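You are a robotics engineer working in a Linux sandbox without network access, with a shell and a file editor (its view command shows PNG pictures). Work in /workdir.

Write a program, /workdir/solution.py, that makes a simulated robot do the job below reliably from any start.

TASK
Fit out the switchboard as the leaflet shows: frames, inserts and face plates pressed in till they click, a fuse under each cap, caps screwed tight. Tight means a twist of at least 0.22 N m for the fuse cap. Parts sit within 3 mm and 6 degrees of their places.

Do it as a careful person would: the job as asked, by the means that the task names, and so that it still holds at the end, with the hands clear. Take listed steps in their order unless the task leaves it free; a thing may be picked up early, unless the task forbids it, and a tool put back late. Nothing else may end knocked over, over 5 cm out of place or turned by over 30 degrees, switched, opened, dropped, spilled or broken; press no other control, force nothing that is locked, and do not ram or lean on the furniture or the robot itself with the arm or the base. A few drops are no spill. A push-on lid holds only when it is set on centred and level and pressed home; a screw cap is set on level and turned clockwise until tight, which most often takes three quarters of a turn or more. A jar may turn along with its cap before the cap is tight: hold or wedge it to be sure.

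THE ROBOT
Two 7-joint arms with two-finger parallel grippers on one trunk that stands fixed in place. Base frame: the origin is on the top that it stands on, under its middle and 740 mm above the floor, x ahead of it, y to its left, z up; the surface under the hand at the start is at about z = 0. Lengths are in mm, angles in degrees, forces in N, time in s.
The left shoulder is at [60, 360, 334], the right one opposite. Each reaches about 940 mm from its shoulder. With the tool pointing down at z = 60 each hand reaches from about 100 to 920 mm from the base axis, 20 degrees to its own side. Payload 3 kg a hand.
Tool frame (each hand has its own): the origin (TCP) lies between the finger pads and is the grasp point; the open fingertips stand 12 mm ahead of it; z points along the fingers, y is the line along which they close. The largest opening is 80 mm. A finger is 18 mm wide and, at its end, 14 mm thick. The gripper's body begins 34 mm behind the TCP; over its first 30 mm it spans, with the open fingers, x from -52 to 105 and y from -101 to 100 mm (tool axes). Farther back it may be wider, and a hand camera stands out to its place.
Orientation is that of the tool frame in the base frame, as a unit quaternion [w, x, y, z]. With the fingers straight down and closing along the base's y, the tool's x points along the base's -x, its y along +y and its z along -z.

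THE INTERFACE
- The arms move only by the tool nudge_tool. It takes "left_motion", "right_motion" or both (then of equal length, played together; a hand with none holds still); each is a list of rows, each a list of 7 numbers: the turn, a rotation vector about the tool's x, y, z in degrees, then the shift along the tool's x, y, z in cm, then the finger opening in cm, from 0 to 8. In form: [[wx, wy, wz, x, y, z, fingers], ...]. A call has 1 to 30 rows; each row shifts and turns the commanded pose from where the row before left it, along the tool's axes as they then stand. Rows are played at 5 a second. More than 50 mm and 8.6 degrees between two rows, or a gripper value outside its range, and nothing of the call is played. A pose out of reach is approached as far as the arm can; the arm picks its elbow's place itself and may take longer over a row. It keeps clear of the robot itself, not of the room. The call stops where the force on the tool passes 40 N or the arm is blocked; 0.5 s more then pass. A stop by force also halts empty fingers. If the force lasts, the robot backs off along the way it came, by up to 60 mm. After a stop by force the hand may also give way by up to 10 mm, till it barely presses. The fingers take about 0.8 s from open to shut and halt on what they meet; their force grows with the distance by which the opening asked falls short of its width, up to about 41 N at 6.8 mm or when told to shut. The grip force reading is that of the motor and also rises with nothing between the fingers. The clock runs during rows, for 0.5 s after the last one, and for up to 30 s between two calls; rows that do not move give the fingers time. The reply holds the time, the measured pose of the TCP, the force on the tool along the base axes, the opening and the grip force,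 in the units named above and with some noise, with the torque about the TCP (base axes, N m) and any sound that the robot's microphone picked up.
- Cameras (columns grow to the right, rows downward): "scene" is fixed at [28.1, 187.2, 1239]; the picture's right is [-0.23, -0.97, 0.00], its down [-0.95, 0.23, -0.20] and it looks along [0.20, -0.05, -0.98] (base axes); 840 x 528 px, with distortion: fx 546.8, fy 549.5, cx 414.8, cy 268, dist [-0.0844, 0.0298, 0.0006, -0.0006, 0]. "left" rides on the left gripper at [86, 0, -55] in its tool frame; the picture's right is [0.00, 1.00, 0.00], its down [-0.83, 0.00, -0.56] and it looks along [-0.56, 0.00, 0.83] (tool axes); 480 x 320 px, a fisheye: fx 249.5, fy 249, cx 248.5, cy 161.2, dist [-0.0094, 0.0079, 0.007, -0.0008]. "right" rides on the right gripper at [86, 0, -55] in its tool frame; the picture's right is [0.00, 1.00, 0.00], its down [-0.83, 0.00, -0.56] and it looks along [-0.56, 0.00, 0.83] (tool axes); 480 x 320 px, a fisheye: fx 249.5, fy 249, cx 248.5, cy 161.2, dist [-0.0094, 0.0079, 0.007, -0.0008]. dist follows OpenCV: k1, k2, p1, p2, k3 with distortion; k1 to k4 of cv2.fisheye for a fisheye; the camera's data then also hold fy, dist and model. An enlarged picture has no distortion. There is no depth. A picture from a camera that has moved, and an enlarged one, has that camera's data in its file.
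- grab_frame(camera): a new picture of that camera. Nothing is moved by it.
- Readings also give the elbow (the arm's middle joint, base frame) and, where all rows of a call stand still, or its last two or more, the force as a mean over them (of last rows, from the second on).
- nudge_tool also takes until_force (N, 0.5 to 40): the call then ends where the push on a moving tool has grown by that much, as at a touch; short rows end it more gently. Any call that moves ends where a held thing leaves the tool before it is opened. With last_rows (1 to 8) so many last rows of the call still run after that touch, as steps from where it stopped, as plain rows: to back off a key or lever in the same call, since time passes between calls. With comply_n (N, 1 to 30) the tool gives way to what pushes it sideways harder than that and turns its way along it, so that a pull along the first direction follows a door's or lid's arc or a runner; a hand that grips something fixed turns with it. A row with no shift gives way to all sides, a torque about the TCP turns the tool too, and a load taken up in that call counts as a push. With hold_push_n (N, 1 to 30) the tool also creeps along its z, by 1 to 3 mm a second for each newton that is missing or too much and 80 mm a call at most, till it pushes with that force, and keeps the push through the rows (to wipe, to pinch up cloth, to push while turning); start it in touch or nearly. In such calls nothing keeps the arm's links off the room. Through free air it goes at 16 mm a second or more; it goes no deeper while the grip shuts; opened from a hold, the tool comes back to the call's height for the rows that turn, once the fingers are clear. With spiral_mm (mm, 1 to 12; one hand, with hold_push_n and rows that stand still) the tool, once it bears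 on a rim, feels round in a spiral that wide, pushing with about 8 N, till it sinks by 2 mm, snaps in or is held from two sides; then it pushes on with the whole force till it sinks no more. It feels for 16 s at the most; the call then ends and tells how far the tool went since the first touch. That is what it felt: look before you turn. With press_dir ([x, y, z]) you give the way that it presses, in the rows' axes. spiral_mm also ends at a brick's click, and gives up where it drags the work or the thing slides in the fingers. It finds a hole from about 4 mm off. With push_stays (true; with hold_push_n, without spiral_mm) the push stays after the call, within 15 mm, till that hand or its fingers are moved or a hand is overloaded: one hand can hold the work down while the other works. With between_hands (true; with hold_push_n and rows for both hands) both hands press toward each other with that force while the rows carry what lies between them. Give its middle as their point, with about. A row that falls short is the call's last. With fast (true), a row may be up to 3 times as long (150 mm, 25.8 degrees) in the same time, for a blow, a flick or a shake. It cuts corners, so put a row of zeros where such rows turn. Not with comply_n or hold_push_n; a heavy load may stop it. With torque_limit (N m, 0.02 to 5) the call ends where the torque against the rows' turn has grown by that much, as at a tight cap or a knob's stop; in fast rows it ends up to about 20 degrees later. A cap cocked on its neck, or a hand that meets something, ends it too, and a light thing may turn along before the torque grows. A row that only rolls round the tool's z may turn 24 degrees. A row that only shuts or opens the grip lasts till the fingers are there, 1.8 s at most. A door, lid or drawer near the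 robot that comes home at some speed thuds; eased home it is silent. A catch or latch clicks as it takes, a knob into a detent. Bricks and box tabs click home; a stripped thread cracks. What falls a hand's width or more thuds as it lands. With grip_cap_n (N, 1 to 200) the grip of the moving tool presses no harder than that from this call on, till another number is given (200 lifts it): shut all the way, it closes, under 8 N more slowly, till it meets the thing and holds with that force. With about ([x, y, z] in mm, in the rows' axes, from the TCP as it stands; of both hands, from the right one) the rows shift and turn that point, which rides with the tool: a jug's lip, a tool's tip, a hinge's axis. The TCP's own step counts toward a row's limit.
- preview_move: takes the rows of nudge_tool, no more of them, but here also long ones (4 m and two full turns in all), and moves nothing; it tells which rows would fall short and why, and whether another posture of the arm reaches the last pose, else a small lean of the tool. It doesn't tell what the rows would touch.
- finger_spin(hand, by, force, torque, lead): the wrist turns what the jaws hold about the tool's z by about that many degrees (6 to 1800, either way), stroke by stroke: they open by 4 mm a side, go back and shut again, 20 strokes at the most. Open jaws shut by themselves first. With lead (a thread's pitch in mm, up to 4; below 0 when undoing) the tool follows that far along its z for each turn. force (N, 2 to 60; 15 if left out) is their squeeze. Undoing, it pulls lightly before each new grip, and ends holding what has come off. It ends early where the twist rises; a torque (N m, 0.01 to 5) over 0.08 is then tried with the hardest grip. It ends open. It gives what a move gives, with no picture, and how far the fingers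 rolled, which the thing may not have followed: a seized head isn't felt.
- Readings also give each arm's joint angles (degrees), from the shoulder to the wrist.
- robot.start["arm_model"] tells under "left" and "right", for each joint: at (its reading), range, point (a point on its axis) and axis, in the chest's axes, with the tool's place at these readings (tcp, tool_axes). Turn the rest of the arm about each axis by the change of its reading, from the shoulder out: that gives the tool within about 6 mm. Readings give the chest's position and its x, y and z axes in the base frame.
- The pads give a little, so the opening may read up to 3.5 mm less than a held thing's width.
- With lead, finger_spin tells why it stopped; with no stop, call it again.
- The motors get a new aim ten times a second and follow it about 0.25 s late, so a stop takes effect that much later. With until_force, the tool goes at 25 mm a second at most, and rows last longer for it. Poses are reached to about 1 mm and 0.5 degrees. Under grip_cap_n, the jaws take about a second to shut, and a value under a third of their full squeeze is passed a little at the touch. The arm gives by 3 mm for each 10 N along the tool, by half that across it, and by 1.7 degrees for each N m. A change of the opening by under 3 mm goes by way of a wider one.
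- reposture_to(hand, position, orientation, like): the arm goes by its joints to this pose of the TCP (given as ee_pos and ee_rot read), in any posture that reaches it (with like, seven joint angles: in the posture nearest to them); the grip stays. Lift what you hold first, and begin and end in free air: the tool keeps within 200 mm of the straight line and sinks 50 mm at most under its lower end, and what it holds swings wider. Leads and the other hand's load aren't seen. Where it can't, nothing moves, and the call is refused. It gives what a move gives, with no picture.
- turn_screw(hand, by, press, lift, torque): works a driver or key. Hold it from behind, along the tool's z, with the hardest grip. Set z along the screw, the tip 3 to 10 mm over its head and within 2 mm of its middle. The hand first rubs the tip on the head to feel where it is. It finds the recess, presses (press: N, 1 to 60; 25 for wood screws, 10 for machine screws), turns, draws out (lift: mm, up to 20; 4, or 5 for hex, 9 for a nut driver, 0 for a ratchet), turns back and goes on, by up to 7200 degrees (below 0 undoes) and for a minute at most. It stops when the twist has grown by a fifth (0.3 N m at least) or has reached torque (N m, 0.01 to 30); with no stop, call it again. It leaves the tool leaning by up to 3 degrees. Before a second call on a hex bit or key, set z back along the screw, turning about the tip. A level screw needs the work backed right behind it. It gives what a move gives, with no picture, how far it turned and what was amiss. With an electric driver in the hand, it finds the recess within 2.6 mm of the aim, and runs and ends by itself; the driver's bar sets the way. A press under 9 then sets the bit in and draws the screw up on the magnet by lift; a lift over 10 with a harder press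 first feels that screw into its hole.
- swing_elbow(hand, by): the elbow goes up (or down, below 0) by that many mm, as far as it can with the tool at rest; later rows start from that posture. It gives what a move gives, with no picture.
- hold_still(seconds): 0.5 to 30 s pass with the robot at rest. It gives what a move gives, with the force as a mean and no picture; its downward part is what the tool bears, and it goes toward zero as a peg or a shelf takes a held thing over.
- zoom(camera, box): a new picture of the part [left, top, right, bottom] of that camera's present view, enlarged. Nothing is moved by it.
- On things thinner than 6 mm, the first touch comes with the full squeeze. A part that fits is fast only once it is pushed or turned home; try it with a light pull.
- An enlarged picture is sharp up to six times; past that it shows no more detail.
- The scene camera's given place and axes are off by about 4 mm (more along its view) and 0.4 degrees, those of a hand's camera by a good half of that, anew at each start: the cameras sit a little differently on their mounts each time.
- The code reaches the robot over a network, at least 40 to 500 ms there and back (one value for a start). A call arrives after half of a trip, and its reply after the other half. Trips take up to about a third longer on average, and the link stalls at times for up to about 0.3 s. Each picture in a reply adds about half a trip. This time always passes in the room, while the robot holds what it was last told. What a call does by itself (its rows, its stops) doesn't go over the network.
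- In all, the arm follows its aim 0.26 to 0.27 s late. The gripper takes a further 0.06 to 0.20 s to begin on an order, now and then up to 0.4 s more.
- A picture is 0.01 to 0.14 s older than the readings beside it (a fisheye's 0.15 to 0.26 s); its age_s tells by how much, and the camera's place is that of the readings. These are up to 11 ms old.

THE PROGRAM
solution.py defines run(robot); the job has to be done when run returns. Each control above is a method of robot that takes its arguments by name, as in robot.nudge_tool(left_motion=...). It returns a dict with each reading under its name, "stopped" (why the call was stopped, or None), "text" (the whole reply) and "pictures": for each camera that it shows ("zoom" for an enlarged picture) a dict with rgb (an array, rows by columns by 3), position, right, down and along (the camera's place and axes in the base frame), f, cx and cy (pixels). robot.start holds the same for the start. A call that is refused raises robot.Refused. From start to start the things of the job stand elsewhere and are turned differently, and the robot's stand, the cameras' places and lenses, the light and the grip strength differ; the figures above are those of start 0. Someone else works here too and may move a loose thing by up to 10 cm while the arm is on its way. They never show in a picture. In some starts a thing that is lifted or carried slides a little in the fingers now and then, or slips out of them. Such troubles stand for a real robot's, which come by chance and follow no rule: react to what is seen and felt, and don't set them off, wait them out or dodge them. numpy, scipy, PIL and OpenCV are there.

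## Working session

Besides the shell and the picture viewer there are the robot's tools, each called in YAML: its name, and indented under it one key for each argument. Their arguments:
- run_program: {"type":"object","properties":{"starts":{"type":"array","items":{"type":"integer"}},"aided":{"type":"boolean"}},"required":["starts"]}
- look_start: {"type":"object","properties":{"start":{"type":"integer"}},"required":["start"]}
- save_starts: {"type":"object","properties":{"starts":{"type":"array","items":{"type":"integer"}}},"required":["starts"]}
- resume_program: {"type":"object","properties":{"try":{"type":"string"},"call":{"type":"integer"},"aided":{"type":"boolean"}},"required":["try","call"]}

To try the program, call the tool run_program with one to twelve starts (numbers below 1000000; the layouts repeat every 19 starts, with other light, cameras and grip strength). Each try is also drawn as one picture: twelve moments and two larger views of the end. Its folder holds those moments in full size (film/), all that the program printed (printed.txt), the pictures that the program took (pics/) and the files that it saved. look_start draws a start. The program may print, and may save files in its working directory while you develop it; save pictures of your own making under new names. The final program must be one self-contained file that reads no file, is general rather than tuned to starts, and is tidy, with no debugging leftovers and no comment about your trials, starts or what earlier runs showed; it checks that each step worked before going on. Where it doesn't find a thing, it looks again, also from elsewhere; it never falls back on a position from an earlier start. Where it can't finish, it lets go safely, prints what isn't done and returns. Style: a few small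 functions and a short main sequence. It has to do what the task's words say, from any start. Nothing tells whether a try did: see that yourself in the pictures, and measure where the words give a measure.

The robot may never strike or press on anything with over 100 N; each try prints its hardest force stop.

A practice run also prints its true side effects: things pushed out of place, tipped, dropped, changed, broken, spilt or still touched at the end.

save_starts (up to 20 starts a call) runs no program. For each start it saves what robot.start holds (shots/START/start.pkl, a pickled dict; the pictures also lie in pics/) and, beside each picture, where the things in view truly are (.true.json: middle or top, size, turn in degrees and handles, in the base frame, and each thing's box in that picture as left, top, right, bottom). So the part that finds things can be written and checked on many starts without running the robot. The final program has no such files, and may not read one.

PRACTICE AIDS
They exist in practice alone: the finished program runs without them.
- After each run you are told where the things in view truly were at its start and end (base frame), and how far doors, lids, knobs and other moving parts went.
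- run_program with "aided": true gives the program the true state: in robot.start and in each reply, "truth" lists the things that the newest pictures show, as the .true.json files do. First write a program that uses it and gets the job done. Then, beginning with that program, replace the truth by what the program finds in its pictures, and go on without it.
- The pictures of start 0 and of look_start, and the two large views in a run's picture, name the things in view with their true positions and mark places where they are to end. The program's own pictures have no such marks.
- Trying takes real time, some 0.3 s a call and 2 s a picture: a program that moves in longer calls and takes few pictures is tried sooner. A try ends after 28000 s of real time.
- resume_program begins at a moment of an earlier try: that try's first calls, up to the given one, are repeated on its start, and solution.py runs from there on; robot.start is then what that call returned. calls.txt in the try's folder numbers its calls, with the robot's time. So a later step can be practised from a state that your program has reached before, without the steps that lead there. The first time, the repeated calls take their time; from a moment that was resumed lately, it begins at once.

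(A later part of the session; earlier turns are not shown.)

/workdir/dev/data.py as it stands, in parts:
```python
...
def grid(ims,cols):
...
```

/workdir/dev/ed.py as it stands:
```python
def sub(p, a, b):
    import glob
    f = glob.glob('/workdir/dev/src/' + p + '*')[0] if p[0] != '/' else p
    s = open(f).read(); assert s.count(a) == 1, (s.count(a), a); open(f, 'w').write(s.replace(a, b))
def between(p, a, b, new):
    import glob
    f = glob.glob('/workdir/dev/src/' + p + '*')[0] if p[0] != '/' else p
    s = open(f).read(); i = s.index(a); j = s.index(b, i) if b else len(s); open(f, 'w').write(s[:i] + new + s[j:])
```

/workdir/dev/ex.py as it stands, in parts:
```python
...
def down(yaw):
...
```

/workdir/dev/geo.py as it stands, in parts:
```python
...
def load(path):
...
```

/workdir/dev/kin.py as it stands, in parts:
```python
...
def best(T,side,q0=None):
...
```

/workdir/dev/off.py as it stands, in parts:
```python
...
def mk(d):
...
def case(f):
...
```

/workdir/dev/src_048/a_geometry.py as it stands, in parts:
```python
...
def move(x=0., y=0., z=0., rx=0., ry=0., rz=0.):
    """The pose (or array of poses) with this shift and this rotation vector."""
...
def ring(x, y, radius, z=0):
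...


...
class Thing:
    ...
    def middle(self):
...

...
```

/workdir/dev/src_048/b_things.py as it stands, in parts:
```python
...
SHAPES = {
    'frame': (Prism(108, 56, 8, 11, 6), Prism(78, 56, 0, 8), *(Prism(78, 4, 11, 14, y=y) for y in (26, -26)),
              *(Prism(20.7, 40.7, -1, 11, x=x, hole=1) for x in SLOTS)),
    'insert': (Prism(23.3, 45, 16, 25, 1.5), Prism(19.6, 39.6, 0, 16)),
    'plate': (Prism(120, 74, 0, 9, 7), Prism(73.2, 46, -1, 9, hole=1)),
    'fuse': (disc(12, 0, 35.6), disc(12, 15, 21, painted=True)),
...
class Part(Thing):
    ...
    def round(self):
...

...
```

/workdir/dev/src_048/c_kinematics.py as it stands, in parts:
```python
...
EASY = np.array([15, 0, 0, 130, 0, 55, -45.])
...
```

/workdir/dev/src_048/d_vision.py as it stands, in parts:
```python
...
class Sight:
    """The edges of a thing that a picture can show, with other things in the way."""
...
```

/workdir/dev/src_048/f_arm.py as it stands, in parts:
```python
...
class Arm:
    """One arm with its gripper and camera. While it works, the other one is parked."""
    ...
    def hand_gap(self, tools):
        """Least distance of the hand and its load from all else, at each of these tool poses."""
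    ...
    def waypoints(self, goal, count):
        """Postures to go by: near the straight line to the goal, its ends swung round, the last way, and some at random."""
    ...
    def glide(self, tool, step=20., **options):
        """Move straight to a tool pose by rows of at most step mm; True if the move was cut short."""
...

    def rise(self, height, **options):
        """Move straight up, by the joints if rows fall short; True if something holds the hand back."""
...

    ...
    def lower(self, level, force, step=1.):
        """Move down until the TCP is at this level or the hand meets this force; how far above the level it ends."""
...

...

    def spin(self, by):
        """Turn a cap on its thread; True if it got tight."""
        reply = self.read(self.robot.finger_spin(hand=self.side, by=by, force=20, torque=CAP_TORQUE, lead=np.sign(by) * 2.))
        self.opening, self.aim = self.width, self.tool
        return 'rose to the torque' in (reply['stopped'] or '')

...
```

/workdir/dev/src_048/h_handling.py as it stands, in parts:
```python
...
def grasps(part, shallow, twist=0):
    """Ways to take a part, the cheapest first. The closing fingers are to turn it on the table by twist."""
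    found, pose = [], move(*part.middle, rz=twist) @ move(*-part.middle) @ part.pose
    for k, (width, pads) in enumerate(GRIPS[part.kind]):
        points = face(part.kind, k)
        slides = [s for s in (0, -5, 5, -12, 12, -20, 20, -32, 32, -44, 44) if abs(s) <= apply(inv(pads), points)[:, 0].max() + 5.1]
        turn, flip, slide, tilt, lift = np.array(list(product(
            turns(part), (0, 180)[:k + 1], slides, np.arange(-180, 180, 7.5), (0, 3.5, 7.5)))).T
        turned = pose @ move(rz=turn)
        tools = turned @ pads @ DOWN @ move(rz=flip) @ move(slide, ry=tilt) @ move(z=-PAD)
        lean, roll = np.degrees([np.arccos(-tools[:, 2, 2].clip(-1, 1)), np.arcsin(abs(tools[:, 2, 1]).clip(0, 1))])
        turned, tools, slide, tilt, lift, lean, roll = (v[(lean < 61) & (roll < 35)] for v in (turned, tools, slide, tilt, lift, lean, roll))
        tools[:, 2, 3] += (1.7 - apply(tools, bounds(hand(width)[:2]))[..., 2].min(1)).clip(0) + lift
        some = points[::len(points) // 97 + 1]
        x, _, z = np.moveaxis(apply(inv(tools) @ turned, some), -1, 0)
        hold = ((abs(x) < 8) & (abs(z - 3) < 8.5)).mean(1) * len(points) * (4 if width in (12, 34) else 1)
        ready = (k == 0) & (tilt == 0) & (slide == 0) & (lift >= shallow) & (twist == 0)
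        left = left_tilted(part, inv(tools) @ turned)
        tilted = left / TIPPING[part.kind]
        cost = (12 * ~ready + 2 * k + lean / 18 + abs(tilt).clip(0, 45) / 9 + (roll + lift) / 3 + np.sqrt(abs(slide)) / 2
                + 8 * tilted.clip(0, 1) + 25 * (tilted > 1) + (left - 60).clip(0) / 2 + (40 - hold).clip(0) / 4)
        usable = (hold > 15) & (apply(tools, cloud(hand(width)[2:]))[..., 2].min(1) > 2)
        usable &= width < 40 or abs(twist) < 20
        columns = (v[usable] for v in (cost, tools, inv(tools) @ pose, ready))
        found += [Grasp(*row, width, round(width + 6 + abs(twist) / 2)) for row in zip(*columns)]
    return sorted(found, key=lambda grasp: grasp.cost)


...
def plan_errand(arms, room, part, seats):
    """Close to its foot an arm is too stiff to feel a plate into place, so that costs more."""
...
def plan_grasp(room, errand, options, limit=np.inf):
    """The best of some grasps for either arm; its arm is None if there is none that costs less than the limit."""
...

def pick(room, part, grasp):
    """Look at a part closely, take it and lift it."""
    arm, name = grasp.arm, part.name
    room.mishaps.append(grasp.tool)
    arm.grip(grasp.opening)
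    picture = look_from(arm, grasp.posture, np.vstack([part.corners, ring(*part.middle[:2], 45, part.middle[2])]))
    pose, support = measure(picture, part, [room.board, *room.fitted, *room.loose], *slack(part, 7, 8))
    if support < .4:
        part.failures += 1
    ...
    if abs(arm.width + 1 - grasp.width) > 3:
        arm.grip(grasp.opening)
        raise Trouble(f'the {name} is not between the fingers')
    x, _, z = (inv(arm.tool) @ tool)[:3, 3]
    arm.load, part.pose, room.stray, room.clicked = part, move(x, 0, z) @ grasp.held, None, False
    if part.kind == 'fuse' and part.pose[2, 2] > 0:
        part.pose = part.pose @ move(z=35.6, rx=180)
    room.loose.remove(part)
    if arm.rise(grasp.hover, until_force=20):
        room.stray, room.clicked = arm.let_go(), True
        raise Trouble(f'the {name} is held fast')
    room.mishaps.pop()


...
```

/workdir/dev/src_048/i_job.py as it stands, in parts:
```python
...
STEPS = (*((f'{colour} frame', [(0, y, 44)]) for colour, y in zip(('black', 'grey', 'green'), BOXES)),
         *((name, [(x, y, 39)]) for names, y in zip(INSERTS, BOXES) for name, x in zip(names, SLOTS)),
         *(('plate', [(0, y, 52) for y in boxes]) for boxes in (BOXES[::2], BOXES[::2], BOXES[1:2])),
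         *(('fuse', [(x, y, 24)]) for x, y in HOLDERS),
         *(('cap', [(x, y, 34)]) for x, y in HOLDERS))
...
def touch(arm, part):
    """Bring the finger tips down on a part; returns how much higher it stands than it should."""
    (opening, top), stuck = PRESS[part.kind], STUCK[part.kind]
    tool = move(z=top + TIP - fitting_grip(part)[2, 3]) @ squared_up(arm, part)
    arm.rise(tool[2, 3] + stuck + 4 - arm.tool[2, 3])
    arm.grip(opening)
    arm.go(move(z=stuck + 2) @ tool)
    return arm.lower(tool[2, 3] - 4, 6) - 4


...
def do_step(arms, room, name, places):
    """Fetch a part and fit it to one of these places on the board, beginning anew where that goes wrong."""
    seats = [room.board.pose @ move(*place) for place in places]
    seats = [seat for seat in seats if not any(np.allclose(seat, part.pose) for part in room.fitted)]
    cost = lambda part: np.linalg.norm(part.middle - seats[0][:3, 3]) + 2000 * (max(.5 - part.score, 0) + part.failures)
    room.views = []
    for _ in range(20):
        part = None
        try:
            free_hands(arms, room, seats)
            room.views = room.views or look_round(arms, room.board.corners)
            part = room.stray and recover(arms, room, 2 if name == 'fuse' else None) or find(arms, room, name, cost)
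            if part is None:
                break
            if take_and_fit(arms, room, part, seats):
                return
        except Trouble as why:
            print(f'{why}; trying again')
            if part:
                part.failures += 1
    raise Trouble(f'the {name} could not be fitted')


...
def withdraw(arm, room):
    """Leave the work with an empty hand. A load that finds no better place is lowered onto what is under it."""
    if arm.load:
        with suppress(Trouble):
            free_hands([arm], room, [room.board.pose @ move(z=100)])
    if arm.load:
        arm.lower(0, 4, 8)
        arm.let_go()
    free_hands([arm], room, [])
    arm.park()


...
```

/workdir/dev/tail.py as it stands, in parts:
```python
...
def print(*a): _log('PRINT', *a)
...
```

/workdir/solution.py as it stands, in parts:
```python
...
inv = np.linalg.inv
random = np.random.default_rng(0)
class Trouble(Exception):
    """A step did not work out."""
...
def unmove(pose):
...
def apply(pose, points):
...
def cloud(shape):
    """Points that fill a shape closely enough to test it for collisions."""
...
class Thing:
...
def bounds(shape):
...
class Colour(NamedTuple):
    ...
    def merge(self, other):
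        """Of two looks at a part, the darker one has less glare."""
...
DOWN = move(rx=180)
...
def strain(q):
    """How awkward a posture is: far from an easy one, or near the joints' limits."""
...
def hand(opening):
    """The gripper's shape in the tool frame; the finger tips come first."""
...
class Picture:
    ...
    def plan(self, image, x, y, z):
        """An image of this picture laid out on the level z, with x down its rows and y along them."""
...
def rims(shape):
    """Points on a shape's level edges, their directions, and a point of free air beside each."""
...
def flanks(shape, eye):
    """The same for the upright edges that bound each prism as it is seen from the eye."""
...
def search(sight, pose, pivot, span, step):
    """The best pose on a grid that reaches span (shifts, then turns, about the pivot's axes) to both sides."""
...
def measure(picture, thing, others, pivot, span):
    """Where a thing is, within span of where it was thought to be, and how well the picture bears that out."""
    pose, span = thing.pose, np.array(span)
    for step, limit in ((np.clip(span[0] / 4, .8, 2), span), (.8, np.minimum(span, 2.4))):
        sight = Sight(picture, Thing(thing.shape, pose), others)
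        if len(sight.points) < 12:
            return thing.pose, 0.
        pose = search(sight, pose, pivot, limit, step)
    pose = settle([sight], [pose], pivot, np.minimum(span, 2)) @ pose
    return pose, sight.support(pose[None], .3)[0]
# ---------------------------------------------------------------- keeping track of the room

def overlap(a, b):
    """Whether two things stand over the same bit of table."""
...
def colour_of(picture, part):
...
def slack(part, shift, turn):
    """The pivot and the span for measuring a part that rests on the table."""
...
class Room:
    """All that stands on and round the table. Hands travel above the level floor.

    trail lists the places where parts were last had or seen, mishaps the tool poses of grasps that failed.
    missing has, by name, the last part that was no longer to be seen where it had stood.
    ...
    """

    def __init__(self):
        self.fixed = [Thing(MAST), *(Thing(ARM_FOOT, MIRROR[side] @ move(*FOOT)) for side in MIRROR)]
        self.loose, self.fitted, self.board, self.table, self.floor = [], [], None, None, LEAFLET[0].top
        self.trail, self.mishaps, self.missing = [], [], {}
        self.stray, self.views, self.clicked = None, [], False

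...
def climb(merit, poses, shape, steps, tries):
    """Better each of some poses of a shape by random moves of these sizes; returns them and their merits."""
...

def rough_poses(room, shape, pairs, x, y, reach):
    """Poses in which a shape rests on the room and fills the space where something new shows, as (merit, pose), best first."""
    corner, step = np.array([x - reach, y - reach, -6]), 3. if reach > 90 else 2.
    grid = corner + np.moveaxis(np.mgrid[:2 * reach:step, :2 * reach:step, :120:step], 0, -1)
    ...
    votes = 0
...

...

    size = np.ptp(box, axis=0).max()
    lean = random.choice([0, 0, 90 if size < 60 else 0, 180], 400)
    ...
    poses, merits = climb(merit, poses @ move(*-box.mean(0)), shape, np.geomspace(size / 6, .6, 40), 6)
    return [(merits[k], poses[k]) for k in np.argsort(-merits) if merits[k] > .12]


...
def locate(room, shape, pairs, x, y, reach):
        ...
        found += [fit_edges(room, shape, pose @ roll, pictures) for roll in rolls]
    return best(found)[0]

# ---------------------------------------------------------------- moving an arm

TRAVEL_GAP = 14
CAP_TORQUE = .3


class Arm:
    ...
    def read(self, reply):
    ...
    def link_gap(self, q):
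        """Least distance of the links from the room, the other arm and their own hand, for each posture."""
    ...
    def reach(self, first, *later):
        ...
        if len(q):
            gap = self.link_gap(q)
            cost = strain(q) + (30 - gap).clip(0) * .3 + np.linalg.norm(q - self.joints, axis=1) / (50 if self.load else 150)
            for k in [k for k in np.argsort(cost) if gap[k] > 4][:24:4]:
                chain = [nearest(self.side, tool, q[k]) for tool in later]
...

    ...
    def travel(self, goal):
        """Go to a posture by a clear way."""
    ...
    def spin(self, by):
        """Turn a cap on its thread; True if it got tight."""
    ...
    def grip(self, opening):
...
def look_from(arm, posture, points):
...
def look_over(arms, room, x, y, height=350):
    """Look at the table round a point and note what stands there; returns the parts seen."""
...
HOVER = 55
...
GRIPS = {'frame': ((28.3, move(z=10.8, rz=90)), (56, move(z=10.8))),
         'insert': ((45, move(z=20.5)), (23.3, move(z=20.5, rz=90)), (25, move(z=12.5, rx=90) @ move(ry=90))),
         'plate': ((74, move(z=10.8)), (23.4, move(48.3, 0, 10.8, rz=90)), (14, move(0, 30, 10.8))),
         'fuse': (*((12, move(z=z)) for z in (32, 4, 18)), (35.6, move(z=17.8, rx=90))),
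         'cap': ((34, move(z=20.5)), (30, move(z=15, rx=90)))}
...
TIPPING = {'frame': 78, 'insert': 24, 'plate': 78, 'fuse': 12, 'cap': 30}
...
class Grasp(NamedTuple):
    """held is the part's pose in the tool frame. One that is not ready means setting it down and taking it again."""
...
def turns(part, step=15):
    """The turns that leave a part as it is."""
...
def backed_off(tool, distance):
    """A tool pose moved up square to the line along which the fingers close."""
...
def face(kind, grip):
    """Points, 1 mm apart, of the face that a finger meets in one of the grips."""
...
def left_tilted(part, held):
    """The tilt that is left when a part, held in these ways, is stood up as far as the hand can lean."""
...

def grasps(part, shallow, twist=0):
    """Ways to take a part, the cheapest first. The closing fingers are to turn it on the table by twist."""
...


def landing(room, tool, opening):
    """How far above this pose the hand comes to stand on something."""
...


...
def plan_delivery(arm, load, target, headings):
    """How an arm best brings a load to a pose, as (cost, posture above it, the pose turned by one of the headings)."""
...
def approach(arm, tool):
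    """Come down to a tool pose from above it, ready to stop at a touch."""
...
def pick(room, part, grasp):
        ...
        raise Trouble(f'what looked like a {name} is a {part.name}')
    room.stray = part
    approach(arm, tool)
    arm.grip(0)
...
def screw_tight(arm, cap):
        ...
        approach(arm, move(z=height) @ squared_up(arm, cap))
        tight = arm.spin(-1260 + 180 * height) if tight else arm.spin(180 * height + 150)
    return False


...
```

```bash
cd /workdir; dev/log 048_start121 270 350 colour | cut -c1-220; echo; dev/log 048_start121 630 670 colour | cut -c1-220; echo; dev/log 048_start138 968 1005 | cut -c1-220
```

```text
271 nudge_ r until_=20 [581.2, -310.5, 79.0] F [-0.1, 0.0, -0.6] w 44.4 
272 repost r [451.4, -226.1, 89.1] F [-0.5, -0.1, 0.0] w 0.0 stopped: the held thing left the t
273 PRINT the socket slipped out of the fingers; trying again
274 RECOVER socket [451.2 -226.2 64.8 0.5 -0. 78.7]
282 rough 451 -226 3 []
289 rough 341 -103 3 (array([413., -198., 32.]), 0.31)
296 locate 407 -201 (array([409., -197., 24.]), 'tilt 84') cpu 4 []
296 recovered [408. -184.9 22.5 69.1 -63.2 78.] middle [409.39 -197.26 23.72]
296 grasp right cost 30 w 45 57 STAGE z [-0.04 0.53 -0.85] hover 55 [-72. 36. 73. 162. -12. 10. -88.] cpu 0.6
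300 measure socket [0.57 -0.72 -0. -0. 0. -3.39] sup 0.65
302 nudge_ r until_=5 [410.2, -206.7, 45.6] F [-0.3, -0.1, -0.5] w 57.2 row 10: F changed by as much as wa
302 PRINT something is in the way of the right hand; trying again
303 RECOVER socket [409.3 -185.6 22.5 66.7 -64.8 75.4]
312 rough 341 -103 3 (array([410., -199., 28.]), 0.32)
319 locate 408 -197 (array([409., -198., 24.]), 'tilt 84') cpu 12 []
319 recovered [408. -185.2 22.5 68.8 -63.5 78.2] middle [409.41 -197.52 23.77]
319 grasp left cost 35 w 45 57 STAGE z [-0.03 0.53 -0.85] hover 55 [64. 58. -3. 62. -10. 90. -18.] cpu 0.7
324 measure socket [0.64 1.15 0. 0. -0. -0.26] sup 0.75
326 nudge_ l until_=5 [410.4, -205.9, 47.9] F [-0.2, -0.1, 1.2] w 57.0 row 10: F changed by as much as wa
326 PRINT something is in the way of the left hand; trying again
327 RECOVER socket [408.7 -184. 22.5 68.6 -63.6 78.]
336 rough 341 -103 3 (array([408., -198., 29.]), 0.32)
343 locate 408 -198 (array([409., -198., 23.]), 'tilt 84') cpu 9 []
343 recovered [407.9 -185.2 22.2 68.6 -63.8 79.3] middle [409.39 -197.57 23.48]
343 grasp right cost 75 w 25 31 STAGE z [-0.2 -0.13 -0.97] hover 55 [25. 10. 1. 148. -3. 36. 22.] cpu 2.2
347 measure socket [-0.48 0.13 -0. 0. 0. -0.86] sup 0.73
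349 nudge_ r until_=5 [415.2, -195.9, 32.1] F [-0.3, 0.0, -0.1] w 31.5 

634 measure bell push [-1.54 -1.94 -0. -0. -0. 0.31] sup 0.68
636 nudge_ r until_=5 [307.7, -423.0, 25.4] F [1.0, 0.1, 0.3] w 57.8 
639 nudge_ r until_=20 [306.7, -423.8, 52.0] F [-0.2, 0.5, 0.7] w 44.5 
639 REFUSED reposture_to it found no way there; nothing moved [array([26.3, 21.7, -55.3, 159.2, -113.8, -19.2, 39.1])] [34.07 8.34 -29.88 161.87 -57.46 0.64 38.8] [414.54 -278.51 75.51]
644 measure bell push [-2.37 -0.22 0. 0.02 0.02 -0.16] sup 0.67
644 seat [-0.15 -0.9 -0.03 0.03 0. 0.41] level 63.1
646 nudge_ r until_=5 rel [0.8 -0.2 24.5] F [-0.1, 0.0, 0.9] w 44.5 row 5: F changed by as much as was
646 PRINT something is in the way of the right hand; trying again
647 plan down cpu 0.3 [27. 21. -0. 134. 0. 25. 26.]
649 measure bell push [-0.98 0.13 0. 0.02 0.01 -0.12] sup 0.63
651 nudge_ r until_=4 [520.1, -129.6, 28.9] F [-0.6, 0.3, 0.0] w 44.2 
652 nudge_ r until_=3 [520.1, -129.6, 27.0] F [0.4, -0.7, 0.4] w 44.2 row 4: F changed by as much as was
654 set down [520. -130. 0. -0. -0. 0.] 
656 look 520 -130 [520. -129. 351.]
656 found bell push [521.7 -130.3 0. 0. 0. 0.] score 0.83 [1.02 -0.43 -0.04 0.06 -0.]
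656 grasp right cost 4 w 45 57 ready z [0. 0. -1.] hover 55 [26. 21. 0. 134. -0. 25. 26.] cpu 0.1
659 measure bell push [0. 0.4 -0. 0. -0. 0.16] sup 0.80
661 nudge_ r until_=5 [522.3, -129.5, 25.4] F [0.5, -0.5, 0.7] w 57.2 
664 nudge_ r until_=20 [521.7, -130.3, 80.3] F [-0.3, -0.9, -1.0] w 44.1 
667 measure bell push [-0.46 -0.65 0. 0. 0.01 -0.01] sup 0.69
667 seat [-0.17 -0.77 -0. 0.02 -0. 0.43] level 63.2
669 nudge_ r until_=5 rel [0.1 0.1 18.7] F [-0.1, 0.0, 0.0] w 44.1 
670 repost r rel [0.1 0.2 17.7] F [0.7, -0.6, -1.0] w 44.1 

975 found fuse [276. 15. 0. 0. 0. 0.] score 0.81 [-0.25 -0.05 0.61 0.79 nan]
975 grasp left cost 2 w 12 24 ready z [0. -0. -1.] hover 55 [47. 7. 10. 155. -4. 18. -104.] cpu 0.6
978 measure fuse [0.46 -0.2 -0. -0. 0. -0.] sup 0.67
980 nudge_ l until_=5 [276.7, 15.3, 46.2] F [0.0, -0.2, 0.7] w 24.1 row 9: F changed by as much as was
980 PRINT something is in the way of the left hand; trying again
981 RECOVER fuse [276.5 14.8 -0. -0. 0. -0.]
988 rough 341 197 3 []
998 rough 276 15 3 []
1000 found fuse [276. 14. 0. 0. 0. 0.] score 0.81 [-0.3 -0.02 0.75 0.89 nan]
1000 grasp right cost 3 w 12 18 ready z [0. 0. -1.] hover 55 [57. 10. 3. 150. -1. 20. 61.] cpu 0.8
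1003 measure fuse [-0.22 0.07 -0. -0. -0. 0.] sup 0.76
1005 nudge_ r until_=5 [274.9, 14.1, 35.9] F [-1.2, -0.8, 0.2] w 17.9 
```

```bash
cd /workdir; ls runs/048_start126/o17* runs/048_start126/o18*; python -c "
import cv2,glob,numpy as np
fs=glob.glob('runs/048_start126/o175*')+sorted(glob.glob('runs/048_start126/o187*'))[-1:]
ims=[cv2.imread(f) for f in fs]; ims=[cv2.resize(i,(int(i.shape[1]*600/i.shape[0]),600),interpolation=cv2.INTER_AREA) for i in ims]
cv2.imwrite('/tmp/a.png',np.hstack(ims))"; ls runs/048_start126/pics | sed -n 1,5p; ls runs/048_start126/pics | wc -l
```

```text
runs/048_start126/o175_23_frame.jpg
runs/048_start126/o187_24_frame.jpg
runs/048_start126/o187_25_frame.jpg
runs/048_start126/o187_26_frame.jpg
000_left.json
000_left.png
000_right.json
000_right.png
000_scene.json
380
```

View /tmp/a.png

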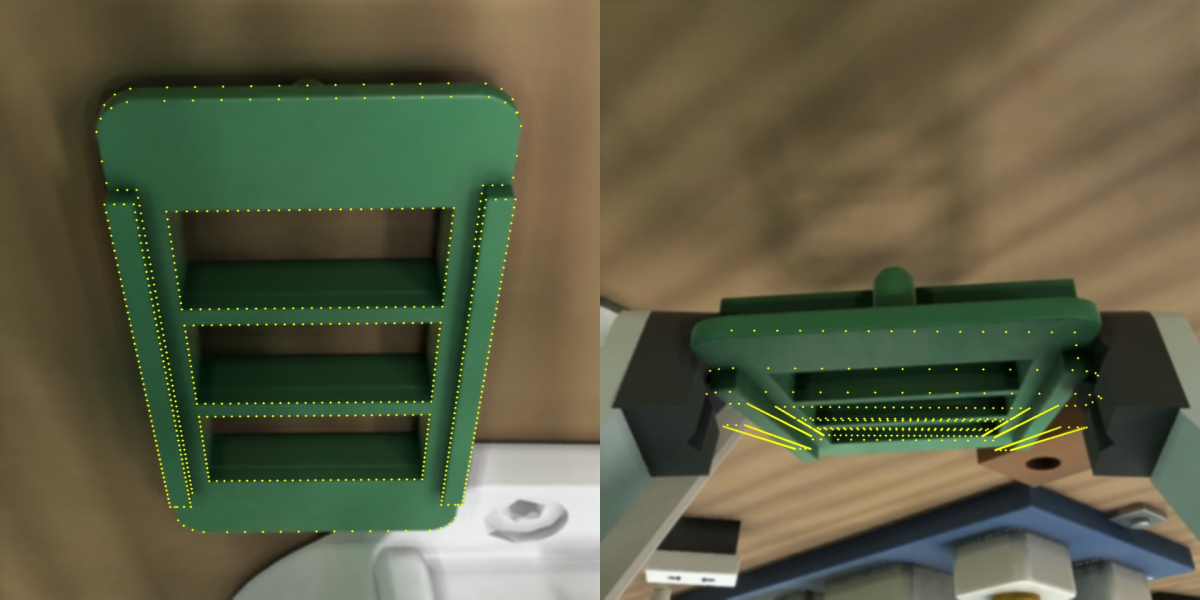

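```bash
cd /workdir; PYTHONPATH=dev python - <<'E'
from ed import *
sub('h', '''def pick(room, part, grasp):''', '''def lift(arm, height):
    """Lift the load, first drawing it away from what it would scrape on the way up; True if it is held back."""
    up, asides = move(z=height), move(*ring(0, 0, 20, 3).T) @ arm.aim
    asides = asides[arm.hand_gap(asides) > 0]
    if len(asides) and arm.room.gap(replace(arm.load, pose=up @ arm.aim @ arm.load.pose)) < 10:
        arm.glide(asides[arm.hand_gap(up @ asides).argmax()], 3., until_force=8)
    return arm.rise(height, until_force=20)


def pick(room, part, grasp):''')
sub('h', "    if arm.rise(grasp.hover, until_force=20):", "    if lift(arm, grasp.hover):")
sub('i', "arm.lower(tool[2, 3] - 4, 6) - 4", "arm.lower(tool[2, 3] - 4, 6, .6) - 4")
E
sed -i 's/turn, flip, slide, tilt, lift = /turn, flip, slide, tilt, rise = /' /dev/null
dev/build; cat > /tmp/t16.py <<'E'
from off import *
d = pickle.load(open('/workdir/runs/048_start126/state02.pkl','rb')); arms, room = mk(d)
for part in list(room.loose):
    if part.kind == 'stand': continue
    seat = [room.board.pose @ move(*[p for n,p in STEPS if n==part.name][0][0])]
    e = plan_errand(arms, room, part, seat); g = plan_grasp(room, e, grasps(part, e.shallow))
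    if not g.arm: print(part.name, 'none'); continue
    a = g.arm; room.loose.remove(part); a.load = replace(part, pose=g.held); a.aim = g.tool; a.width = g.width; j = a.joints; a.joints = g.posture
    up, asides = move(z=g.hover), move(*ring(0, 0, 20, 3).T) @ a.aim
    ok = asides[a.hand_gap(asides) > 0]
    gap = room.gap(replace(a.load, pose=up @ a.aim @ a.load.pose))
    print(part.name, part.middle.round(), 'gap %.1f' % gap, len(asides), len(ok), gap < 10 and len(ok) and ((ok[a.hand_gap(up @ ok).argmax()] - a.aim)[:3, 3], a.hand_gap(up @ ok)))
    room.loose.append(part); a.load = None; a.width = 80; a.joints = j
E
dev/py /tmp/t16.py; cat dev/src/*.py | awk 'length>120' | wc -l;  cat dev/src/*.py | awk 'length>130' | wc -l; python -m black --version; python -m vulture --version
```

```text
1885 solution.py
plate [609. 591.   4.] gap 20.0 12 12 False
plate [560. 470.   4.] gap 20.0 12 12 False
plate [413. 370.   4.] gap 20.0 12 8 False
fuse [397. 239.  18.] gap 20.0 12 10 False
green frame [ 82. 223.   7.] gap 4.8 12 2 (array([ -5.18, -19.32,   3.  ]), array([22., 22.]))
switch [ 490. -330.   12.] gap 20.0 12 12 False
fuse [474. 199.  18.] gap 20.0 12 12 False
socket [111.  39.  12.] gap 14.8 12 7 False
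bell push [ 148. -181.   12.] gap 20.0 12 12 False
pilot lamp [ 236. -115.   12.] gap 20.0 12 12 False
switch [ 83. -32.  12.] gap -2.4 12 7 (array([ 14.14, -14.14,   3.  ]), array([ 7.01, -3.32, -1.67,  7.85, 14.69, 17.32, 14.58]))
blank [185. 127.  12.] gap 20.0 12 8 False
cap [  35. -232.   15.] gap 20.0 12 10 False
cap [ 262. -285.   15.] gap 20.0 12 12 False
socket [ 502. -212.   12.] gap 20.0 12 12 False
switch [ 399. -184.   12.] gap 20.0 12 10 False
socket [443. 133.  12.] gap 20.0 12 9 False
24
10sed: couldn't edit /dev/null: not a regular file
python3.13: No module named black
python3.13: No module named vulture
```

```bash
cd /workdir; awk 'length>120 {print FILENAME":"FNR": "length}' dev/src/*.py | sed 's#dev/src/##' | tr '\n' ' '; dev/build final; python - <<'E'
import ast, collections, re
src=open('/workdir/solution.py').read(); t=ast.parse(src)
loads=collections.Counter()
for n in ast.walk(t):
    if isinstance(n,ast.Name) and isinstance(n.ctx,ast.Load): loads[n.id]+=1
    if isinstance(n,ast.Attribute) and isinstance(n.ctx,ast.Load): loads[n.attr]+=1
for n in ast.walk(t):
    if isinstance(n,(ast.FunctionDef,ast.ClassDef)) and not loads[n.name]: print('unused def',n.name)
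    if isinstance(n,ast.Attribute) and isinstance(n.ctx,ast.Store) and not loads[n.attr]: print('unused attr',n.attr)
    if isinstance(n,(ast.Import,ast.ImportFrom)):
        for a in n.names:
            if not loads[a.asname or a.name]: print('unused import',a.name)
    if isinstance(n,ast.FunctionDef):
        l={m.id for m in ast.walk(n) if isinstance(m,ast.Name) and isinstance(m.ctx,ast.Load)}
        s={m.id for m in ast.walk(n) if isinstance(m,ast.Name) and isinstance(m.ctx,ast.Store)}|{a.arg for a in n.args.args}
        if s-l-{'_'}: print(n.name, s-l-{'_'})
        if n.end_lineno-n.lineno>28: print('long',n.name,n.end_lineno-n.lineno)
for n in t.body:
    if isinstance(n,ast.Assign):
        for m in n.targets:
            if not loads[m.id]: print('unused const',m.id)
print([l for l in src.split('\n') if re.search(r'start|trial|tried|debug|run\b',l)])
E
awk 'length>120' dev/src/*.py
```

```text
a_geometry.py:61: 135 d_vision.py:138: 131 d_vision.py:146: 127 e_room.py:61: 122 e_room.py:115: 121 e_room.py:159: 125 e_room.py:167: 141 e_room.py:172: 127 e_room.py:175: 141 f_arm.py:62: 125 f_arm.py:73: 124 f_arm.py:79: 132 f_arm.py:219: 124 g_looking.py:73: 142 h_handling.py:4: 124 h_handling.py:63: 125 h_handling.py:81: 132 h_handling.py:87: 141 h_handling.py:95: 121 h_handling.py:106: 121 h_handling.py:131: 133 h_handling.py:250: 126 h_handling.py:273: 124 i_job.py:146: 135 1733 solution.py
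long rough_poses 32
long pick 30
unused def run
unused def __init__
unused def __init__
unused def __init__
unused def __iter__
unused def __init__
['        trials = poses @ middle @ move(*moves.reshape(-1, 6).T).reshape(tries, -1, 4, 4) @ inv(middle)', '        merits = merit(trials.reshape(-1, 4, 4)).reshape(tries, -1)', '        poses = trials[merits.argmax(0), each]', '    starts = grid.reshape(-1, 3)[random.choice(odds.size, 400, p=odds.ravel() / odds.sum())]', '    poses = move(*starts.T, rz=random.uniform(0, 360, 400)) @ move(rx=lean) @ move(rz=random.choice([0, 90], 400))', '        self.read(robot.start)', '    size, tried = np.ptp(bounds(part.shape), axis=0).max() / 2 + 25, [np.full(3, np.inf)]', '        if len(tried) < 3 and cdist([middle], tried).min() > size:', '            tried.append(middle)', 'def run(robot):']
    """An upright prism with rounded corners. A shape is a tuple of them, added in turn; a hole is cut from above (1) or below (-1)."""
        points, ways, air = np.concatenate([rims(thing.shape), flanks(thing.shape, unmove(inv(thing.pose) @ picture.pose)[:3])], 1)
        self.scale = picture.focal / np.median(apply(inv(picture.pose) @ thing.pose, self.points)[:, 2]) if shown.any() else 1.
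    stray is a part that may lie any way up, views show the board without it, clicked tells whether it was heard to click.
        """Note the loose parts that a picture shows round a point, forget those that are gone, and return the former."""
    """A picture's vote for (1) or against (-1) something new at each point, and its weight; given an earlier one or none."""
        new, weight, bare = np.where(shown, [change, np.ones_like(weight), bare * bareness(earlier)], np.broadcast_arrays(new, weight, bare))
    """Poses in which a shape rests on the room and fills the space where something new shows, as (merit, pose), best first."""
    lookup = lambda volume, points, order=1: map_coordinates(volume, np.moveaxis(points - corner, -1, 0) / step, order=order, mode='nearest')
            cost = strain(q) + (30 - gap).clip(0) * .3 + np.linalg.norm(q - self.joints, axis=1) / (50 if self.load else 150)
        """Postures to go by: near the straight line to the goal, its ends swung round, the last way, and some at random."""
        astray = line[random.choice([0, 0, 1, 2, 3, 4, 4], count)] + random.normal(0, random.uniform(3, 35, (count, 1)), (count, 7))
        reply = self.read(self.robot.finger_spin(hand=self.side, by=by, force=20, torque=CAP_TORQUE, lead=np.sign(by) * 2.))
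                pose, support = measure(picture := look_from(arm, q, apply(middle, ring(0, 0, 110))), board, (), middle, (8, 8, 6, .5, .5, 1))
# The ways in which the hand can lean to set a part down, and places along its z with the height that the wrist needs there.
    """For each of the leans, the tilt of a held part as its points touch the table, and how far the hand is then too low."""
        slides = [s for s in (0, -5, 5, -12, 12, -20, 20, -32, 32, -44, 44) if abs(s) <= apply(inv(pads), points)[:, 0].max() + 5.1]
        turned, tools, slide, tilt, lift, lean, roll = (v[(lean < 61) & (roll < 35)] for v in (turned, tools, slide, tilt, lift, lean, roll))
        cost = (12 * ~ready + 2 * k + lean / 18 + abs(tilt).clip(0, 45) / 9 + (roll + lift) / 3 + np.sqrt(abs(slide)) / 2
    return next((z for z in np.arange(0, 30, .5) if room.gap(Thing(hand(round(opening)), move(z=z) @ tool)) > 0), np.inf)
            cost, above = grasp.cost + risk + 3 * (hover < HOVER) + (onward if grasp.ready else least), backed_off(grasp.tool, hover)
    """The load as the hand, leaning by so much at most, best puts it down at the origin, and as it will then come to rest."""
    """Where to put the load so that it is easily taken on: the posture above, the pose let go and that at rest; or None."""
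    (_, posture, part.pose), arm = min(((plan_delivery(arm, load, seat, turns(part, 45)), arm) for arm in arms), key=lambda p: p[0][0])
```

```bash
cd /workdir; PYTHONPATH=dev python - <<'E'
from ed import *
sub('a', '''    """An upright prism with rounded corners. A shape is a tuple of them, added in turn; a hole is cut from above (1) or below (-1)."""
''', '''    """An upright prism with rounded corners.

    A shape is a tuple of them, added in turn; a hole is cut from above (1) or from below (-1).
    """
''')
sub('d', '''        points, ways, air = np.concatenate([rims(thing.shape), flanks(thing.shape, unmove(inv(thing.pose) @ picture.pose)[:3])], 1)
''', '''        sides = flanks(thing.shape, (inv(thing.pose) @ picture.pose)[:3, 3])
        points, ways, air = np.concatenate([rims(thing.shape), sides], 1)
''')
sub('d', '''        self.scale = picture.focal / np.median(apply(inv(picture.pose) @ thing.pose, self.points)[:, 2]) if shown.any() else 1.
''', '''        ranges = apply(inv(picture.pose) @ thing.pose, self.points)[:, 2]
        self.scale = picture.focal / np.median(ranges) if shown.any() else 1.
''')
sub('d', '''    return pose, sight.support(pose[None], .3)[0]
''', '''    return pose, sight.support(pose[None], .3)[0]


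''')
between('e', '''    trail lists the places''', '''    """

    def __init__(self):''', '''    trail: the places where parts were last had or seen.
    mishaps: the tool poses of grasps that failed.
    missing: by name, the last part that was no longer to be seen where it had stood.
    stray: a part that may lie any way up.
    views: pictures of the board from before the present part was taken.
    clicked: whether that part was heard to click.
''')
sub('e', '"""Note the loose parts that a picture shows round a point, forget those that are gone, and return the former."""',
 '"""Forget the loose parts that are gone; note and return those that a picture shows round a point."""')
sub('e', '''"""A picture's vote for (1) or against (-1) something new at each point, and its weight; given an earlier one or none."""''',
 '''"""A picture's vote for (1) or against (-1) something new at each point, and its weight. earlier may be None."""''')
sub('e', '''        new, weight, bare = np.where(shown, [change, np.ones_like(weight), bare * bareness(earlier)], np.broadcast_arrays(new, weight, bare))
''', '''        new, weight = np.where(shown, change, 1), np.where(shown, 1, weight)
        bare = np.where(shown, bare * bareness(earlier), bare)
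''')
sub('e', '''def rough_poses(room, shape, pairs, x, y, reach):
    """Poses in which a shape rests on the room and fills the space where something new shows, as (merit, pose), best first."""
''', '''def scatter(shape, places, odds, count=400):
    """Random poses in which a shape lies on one of its sides, with its middle at places drawn by these odds."""
    corners = bounds(shape)
    lean = random.choice([0, 0, 90 if np.ptp(corners, axis=0).max() < 60 else 0, 180], count)
    middles = places[random.choice(len(places), count, p=odds / odds.sum())]
    poses = move(*middles.T, rz=random.uniform(0, 360, count)) @ move(rx=lean) @ move(rz=random.choice([0, 90], count))
    return poses @ move(*-corners.mean(0))


def rough_poses(room, shape, pairs, x, y, reach):
    """Poses in which a shape rests on the room just where something new shows, as (merit, pose), best first."""
''')
sub('e', '''    lookup = lambda volume, points, order=1: map_coordinates(volume, np.moveaxis(points - corner, -1, 0) / step, order=order, mode='nearest')
''', '''
    def lookup(volume, points, order=1):
        return map_coordinates(volume, np.moveaxis(points - corner, -1, 0) / step, order=order, mode='nearest')

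''')
between('e', '''    size = np.ptp(box, axis=0).max()''', '''    return [(merits[k]''', '''    steps = np.geomspace(np.ptp(box, axis=0).max() / 6, .6, 40)
    poses, merits = climb(merit, scatter(shape, grid.reshape(-1, 3), odds.ravel()), shape, steps, 6)
''')
sub('e', '''    return best(found)[0]
''', '''    return best(found)[0]


''')
sub('f', '''            gap = self.link_gap(q)
            cost = strain(q) + (30 - gap).clip(0) * .3 + np.linalg.norm(q - self.joints, axis=1) / (50 if self.load else 150)
''', '''            gap, change = self.link_gap(q), np.linalg.norm(q - self.joints, axis=1)
            cost = strain(q) + (30 - gap).clip(0) * .3 + change / (50 if self.load else 150)
''')
sub('f', '"""Postures to go by: near the straight line to the goal, its ends swung round, the last way, and some at random."""',
 '"""Postures to go by: near the line to the goal, its ends swung round, the last way, and some at random."""')
sub('f', '''        astray = line[random.choice([0, 0, 1, 2, 3, 4, 4], count)] + random.normal(0, random.uniform(3, 35, (count, 1)), (count, 7))
''', '''        astray = random.normal(line[random.choice([0, 0, 1, 2, 3, 4, 4], count)], random.uniform(3, 35, (count, 1)))
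''')
sub('f', '''        reply = self.read(self.robot.finger_spin(hand=self.side, by=by, force=20, torque=CAP_TORQUE, lead=np.sign(by) * 2.))
''', '''        lead = np.sign(by) * CAP_PITCH
        reply = self.read(self.robot.finger_spin(hand=self.side, by=by, force=20, torque=CAP_TORQUE, lead=lead))
''')
sub('f', 'CAP_TORQUE = .3\n', 'CAP_TORQUE = .3\nCAP_PITCH = 2.\n')
sub('g', '''                pose, support = measure(picture := look_from(arm, q, apply(middle, ring(0, 0, 110))), board, (), middle, (8, 8, 6, .5, .5, 1))
''', '''                picture = look_from(arm, q, apply(middle, ring(0, 0, 110)))
                pose, support = measure(picture, board, (), middle, (8, 8, 6, .5, .5, 1))
''')
sub('h', '''# The ways in which the hand can lean to set a part down, and places along its z with the height that the wrist needs there.
LEANS = DOWN @ move(ry=np.arange(-90, 91, 1.5))
WRIST = ((-137, 94), (-207, 100))
PAD = 3.8
''', '''# The ways in which the hand can lean to set a part down.
LEANS = DOWN @ move(ry=np.arange(-90, 91, 1.5))
# Places along the tool's z, each with the height above the table that the wrist needs there.
WRIST = ((-137, 94), (-207, 100))
# How far the middle of the finger pads lies ahead of the TCP.
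PAD = 3.8
''')
sub('h', '"""For each of the leans, the tilt of a held part as its points touch the table, and how far the hand is then too low."""',
 '"""For each lean, the tilt of a held part as its points touch the table, and how far the hand is then too low."""')
between('h', 'def grasps(part, shallow', 'def landing(', '''def trial_grasps(part, pose, grip):
    """Tool poses round one of a part's grips that come from above; with the part's turned pose and how each is off."""
    width, pads = GRIPS[part.kind][grip]
    end = apply(inv(pads), face(part.kind, grip))[:, 0].max() + 5.1
    slides = [s for s in (0, -5, 5, -12, 12, -20, 20, -32, 32, -44, 44) if abs(s) <= end]
    turn, flip, slide, tilt, lift = np.array(list(product(
        turns(part), (0, 180)[:grip + 1], slides, np.arange(-180, 180, 7.5), (0, 3.5, 7.5)))).T
    turned = pose @ move(rz=turn)
    tools = turned @ pads @ DOWN @ move(rz=flip) @ move(slide, ry=tilt) @ move(z=-PAD)
    tools[:, 2, 3] += (1.7 - apply(tools, bounds(hand(width)[:2]))[..., 2].min(1)).clip(0) + lift
    lean, roll = np.degrees([np.arccos(-tools[:, 2, 2].clip(-1, 1)), np.arcsin(abs(tools[:, 2, 1]).clip(0, 1))])
    return (v[(lean < 61) & (roll < 35)] for v in (tools, turned, slide, tilt, lift, lean, roll))


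def grasps(part, shallow, twist=0):
    """Ways to take a part, the cheapest first. The closing fingers are to turn it on the table by twist."""
    found, pose = [], move(*part.middle, rz=twist) @ move(*-part.middle) @ part.pose
    for k, (width, _) in enumerate(GRIPS[part.kind]):
        tools, turned, slide, tilt, lift, lean, roll = trial_grasps(part, pose, k)
        points = face(part.kind, k)
        x, _, z = np.moveaxis(apply(inv(tools) @ turned, points[::len(points) // 97 + 1]), -1, 0)
        hold = ((abs(x) < 8) & (abs(z - 3) < 8.5)).mean(1) * len(points) * (4 if width in (12, 34) else 1)
        ready = (k == 0) & (tilt == 0) & (slide == 0) & (lift >= shallow) & (twist == 0)
        left = left_tilted(part, inv(tools) @ turned)
        tilted = left / TIPPING[part.kind]
        awry = lean / 18 + abs(tilt).clip(0, 45) / 9 + (roll + lift) / 3 + np.sqrt(abs(slide)) / 2
        unsteady = 8 * tilted.clip(0, 1) + 25 * (tilted > 1) + (left - 60).clip(0) / 2
        cost = 12 * ~ready + 2 * k + awry + unsteady + (40 - hold).clip(0) / 4
        usable = (hold > 15) & (apply(tools, cloud(hand(width)[2:]))[..., 2].min(1) > 2)
        usable &= width < 40 or abs(twist) < 20
        columns = (v[usable] for v in (cost, tools, inv(tools) @ pose, ready))
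        found += [Grasp(*row, width, round(width + 6 + abs(twist) / 2)) for row in zip(*columns)]
    return sorted(found, key=lambda grasp: grasp.cost)


''')
sub('h', '''    return next((z for z in np.arange(0, 30, .5) if room.gap(Thing(hand(round(opening)), move(z=z) @ tool)) > 0), np.inf)
''', '''    shape = hand(round(opening))
    return next((z for z in np.arange(0, 30, .5) if room.gap(Thing(shape, move(z=z) @ tool)) > 0), np.inf)
''')
sub('h', '''            cost, above = grasp.cost + risk + 3 * (hover < HOVER) + (onward if grasp.ready else least), backed_off(grasp.tool, hover)
''', '''            cost = grasp.cost + risk + 3 * (hover < HOVER) + (onward if grasp.ready else least)
            above = backed_off(grasp.tool, hover)
''')
sub('h', 'def lift(arm, height):', 'def lift_off(arm, height):')
between('h', 'def pick(room, part, grasp):', '''    room.stray = part
    approach(arm, tool)''', '''def inspect(room, part, grasp):
    """Look at a part from just above a grasp; returns the grasp's tool pose on the part as it truly lies."""
    name, around = part.name, np.vstack([part.corners, ring(*part.middle[:2], 45, part.middle[2])])
    picture = look_from(grasp.arm, grasp.posture, around)
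    pose, support = measure(picture, part, [room.board, *room.fitted, *room.loose], *slack(part, 7, 8))
    if support < .4:
        part.failures += 1
        look_over((grasp.arm, grasp.arm.other), room, *part.middle[:2])
        raise Trouble(f'the {name} is not where it was seen')
    tool, part.pose = pose @ inv(part.pose) @ grasp.tool, pose
    if part is not room.stray:
        part.colour = part.colour.merge(colour_of(picture, part))
    if part.name != name:
        raise Trouble(f'what looked like a {name} is a {part.name}')
    return tool


def pick(room, part, grasp):
    """Look at a part closely, take it and lift it."""
    arm, name = grasp.arm, part.name
    room.mishaps.append(grasp.tool)
    arm.grip(grasp.opening)
    tool = inspect(room, part, grasp)
''')
sub('h', 'if lift(arm, grasp.hover):', 'if lift_off(arm, grasp.hover):')
sub('h', '"""The load as the hand, leaning by so much at most, best puts it down at the origin, and as it will then come to rest."""',
 '"""The load as the hand, leaning by so much at most, best puts it down at the origin, and as it then settles."""')
sub('h', '"""Where to put the load so that it is easily taken on: the posture above, the pose let go and that at rest; or None."""',
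 '"""Where to put the load so that it is easily taken on, as (posture above, pose let go, pose at rest); or None."""')
sub('i', '''    (_, posture, part.pose), arm = min(((plan_delivery(arm, load, seat, turns(part, 45)), arm) for arm in arms), key=lambda p: p[0][0])
    if posture is None:
        raise Trouble(f'the {part.name} cannot be reached')
    arm.travel(posture)
''', '''    plans = [(*plan_delivery(arm, load, seat, turns(part, 45)), arm) for arm in arms]
    _, posture, pose, arm = min(plans, key=lambda plan: plan[0])
    if posture is None:
        raise Trouble(f'the {part.name} cannot be reached')
    part.pose = pose
    arm.travel(posture)
''')
sub('i', '''        tight = arm.spin(-1260 + 180 * height) if tight else arm.spin(180 * height + 150)
''', '''        tight = arm.spin(360 / CAP_PITCH * (height - 7 if tight else height + .85))
''')
E
tail -c 50 dev/src/c_*.py | od -c | tail -3; dev/build final; awk 'length>120' solution.py; grep -n -B3 '^# -----' solution.py | grep -v '^--' | cut -c1-70; python -m pycodestyle --version
```

```text
0000040   9   5   ,       -   4   7   ,       x   =   9   4   )   )  \n
0000060  \n  \n
0000062
1778 solution.py
30-    """A part goes into a seat, but is not the one that holds there
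31-
32-
33:# ---------------------------------------------------------------- 
162-    return np.array(list(product(*zip(low, high))))
163-
164-
165:# ----------------------------------------------------------------
246-        return self.pose[2, 2] > .9
247-
248-
249:# ----------------------------------------------------------------
327-            Prism(54, 46, -95, -40, x=54), Prism(28, 46, -95, -47,
328-
329-
330:# ----------------------------------------------------------------
429-    return sorted(((best[i, j], move(x[i], y[j], rz=turn[i, j])) f
430-
431-
432:# ----------------------------------------------------------------
543-    return pose, sight.support(pose[None], .3)[0]
544-
545-
546:# ----------------------------------------------------------------
689-                   *(thing.distance(part.points, 20.).min() for pa
690-
691-
692:# ----------------------------------------------------------------
792-
793-
794-
795:# ----------------------------------------------------------------
1031-        return Picture(data, self.camera_fix, Thing(hand(round(se
1032-
1033-
1034:# ---------------------------------------------------------------
1211-    room.stray = None
1212-
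1213-
1214:# ---------------------------------------------------------------
1543-        room.loose.append(part)
1544-    arm.rise(HOVER)
1545-
1546:# ---------------------------------------------------------------
python3.13: No module named pycodestyle
```

```bash
cd /workdir; PYTHONPATH=dev python - <<'E'
from ed import *
import glob
for f in sorted(glob.glob('dev/src/[a-h]_*.py')):
    s = open(f).read().rstrip('\n') + '\n\n\n'; open(f, 'w').write(s)
f='dev/src/i_job.py'; s=open(f).read().strip('\n')+'\n'; open(f,'w').write(s)
sub('i', '''        tight = arm.spin(360 / CAP_PITCH * (height - 7 if tight else height + .85))
''', '''        tight = arm.spin(min(height, 6) - 7 if tight else max(height, 0) + .85)
''')
between('f', '    def spin(self, by):', '        self.opening, self.aim = self.width', '''    def spin(self, down):
        """Turn a cap so many mm down its thread, or up it; True if it got tight."""
        by, lead = 360 * down / CAP_PITCH, np.sign(down) * CAP_PITCH
        reply = self.read(self.robot.finger_spin(hand=self.side, by=by, force=20, torque=CAP_TORQUE, lead=lead))
''')
sub('i', '''    except Trouble as why:
        print(f'Stopped''', '''    except Exception as why:
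        print(f'Stopped''')
sub('i', '''        with suppress(Trouble):
            withdraw(arm, room)''', '''        with suppress(Trouble, robot.Refused):
            withdraw(arm, room)''')
E
cat dev/src_048/[a-i]_*.py > /tmp/old48.py; dev/build; cat > /tmp/t17.py <<'E'
from off import *
sys.path.insert(0,'/tmp'); import old48 as O
r = np.random.default_rng(1)
for kind in GRIPS:
    for pose in (move(300, 0, rz=33), move(300, 0, 20, rx=85, rz=10)):
        for sh, tw in ((False, 0), (True, 15)):
            a = grasps(Part(SHAPES[kind], pose, kind), sh, tw); b = O.grasps(O.Part(O.SHAPES[kind], pose, kind), sh, tw)
            assert len(a) == len(b) and np.allclose([g.cost for g in a], [g.cost for g in b]) and (not a or np.allclose(sum(g.tool for g in a), sum(g.tool for g in b))), kind
print('grasps same')
arms, room, part, pairs, where = case('048_start121/rough289.pkl')
S.random = np.random.default_rng(0); O.random = np.random.default_rng(0)
a = S.rough_poses(room, part.shape, pairs, *where); b = O.rough_poses(room, part.shape, pairs, *where)
print(len(a), len(b), a[0][0], b[0][0], np.allclose(a[0][1], b[0][1]))
s, o = Sight(pairs[0][0], room.board), O.Sight(pairs[0][0], room.board); print(np.allclose(s.points, o.points), s.scale, o.scale)
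s = Sight(pairs[0][0], Thing(part.shape, move(-900))); print(len(s.points), s.scale)
S.random = np.random.default_rng(0); O.random = np.random.default_rng(0)
print(np.allclose(Arm.waypoints(arms[0], EASY, 30), O.Arm.waypoints(arms[0], EASY, 30)))
E
dev/py /tmp/t17.py
```

```text
1930 solution.py
grasps same
368 368 0.32461562993879994 0.32461562531642474 True
True 1.1793537188814154 1.1793537188814154
0 1.0
True
```

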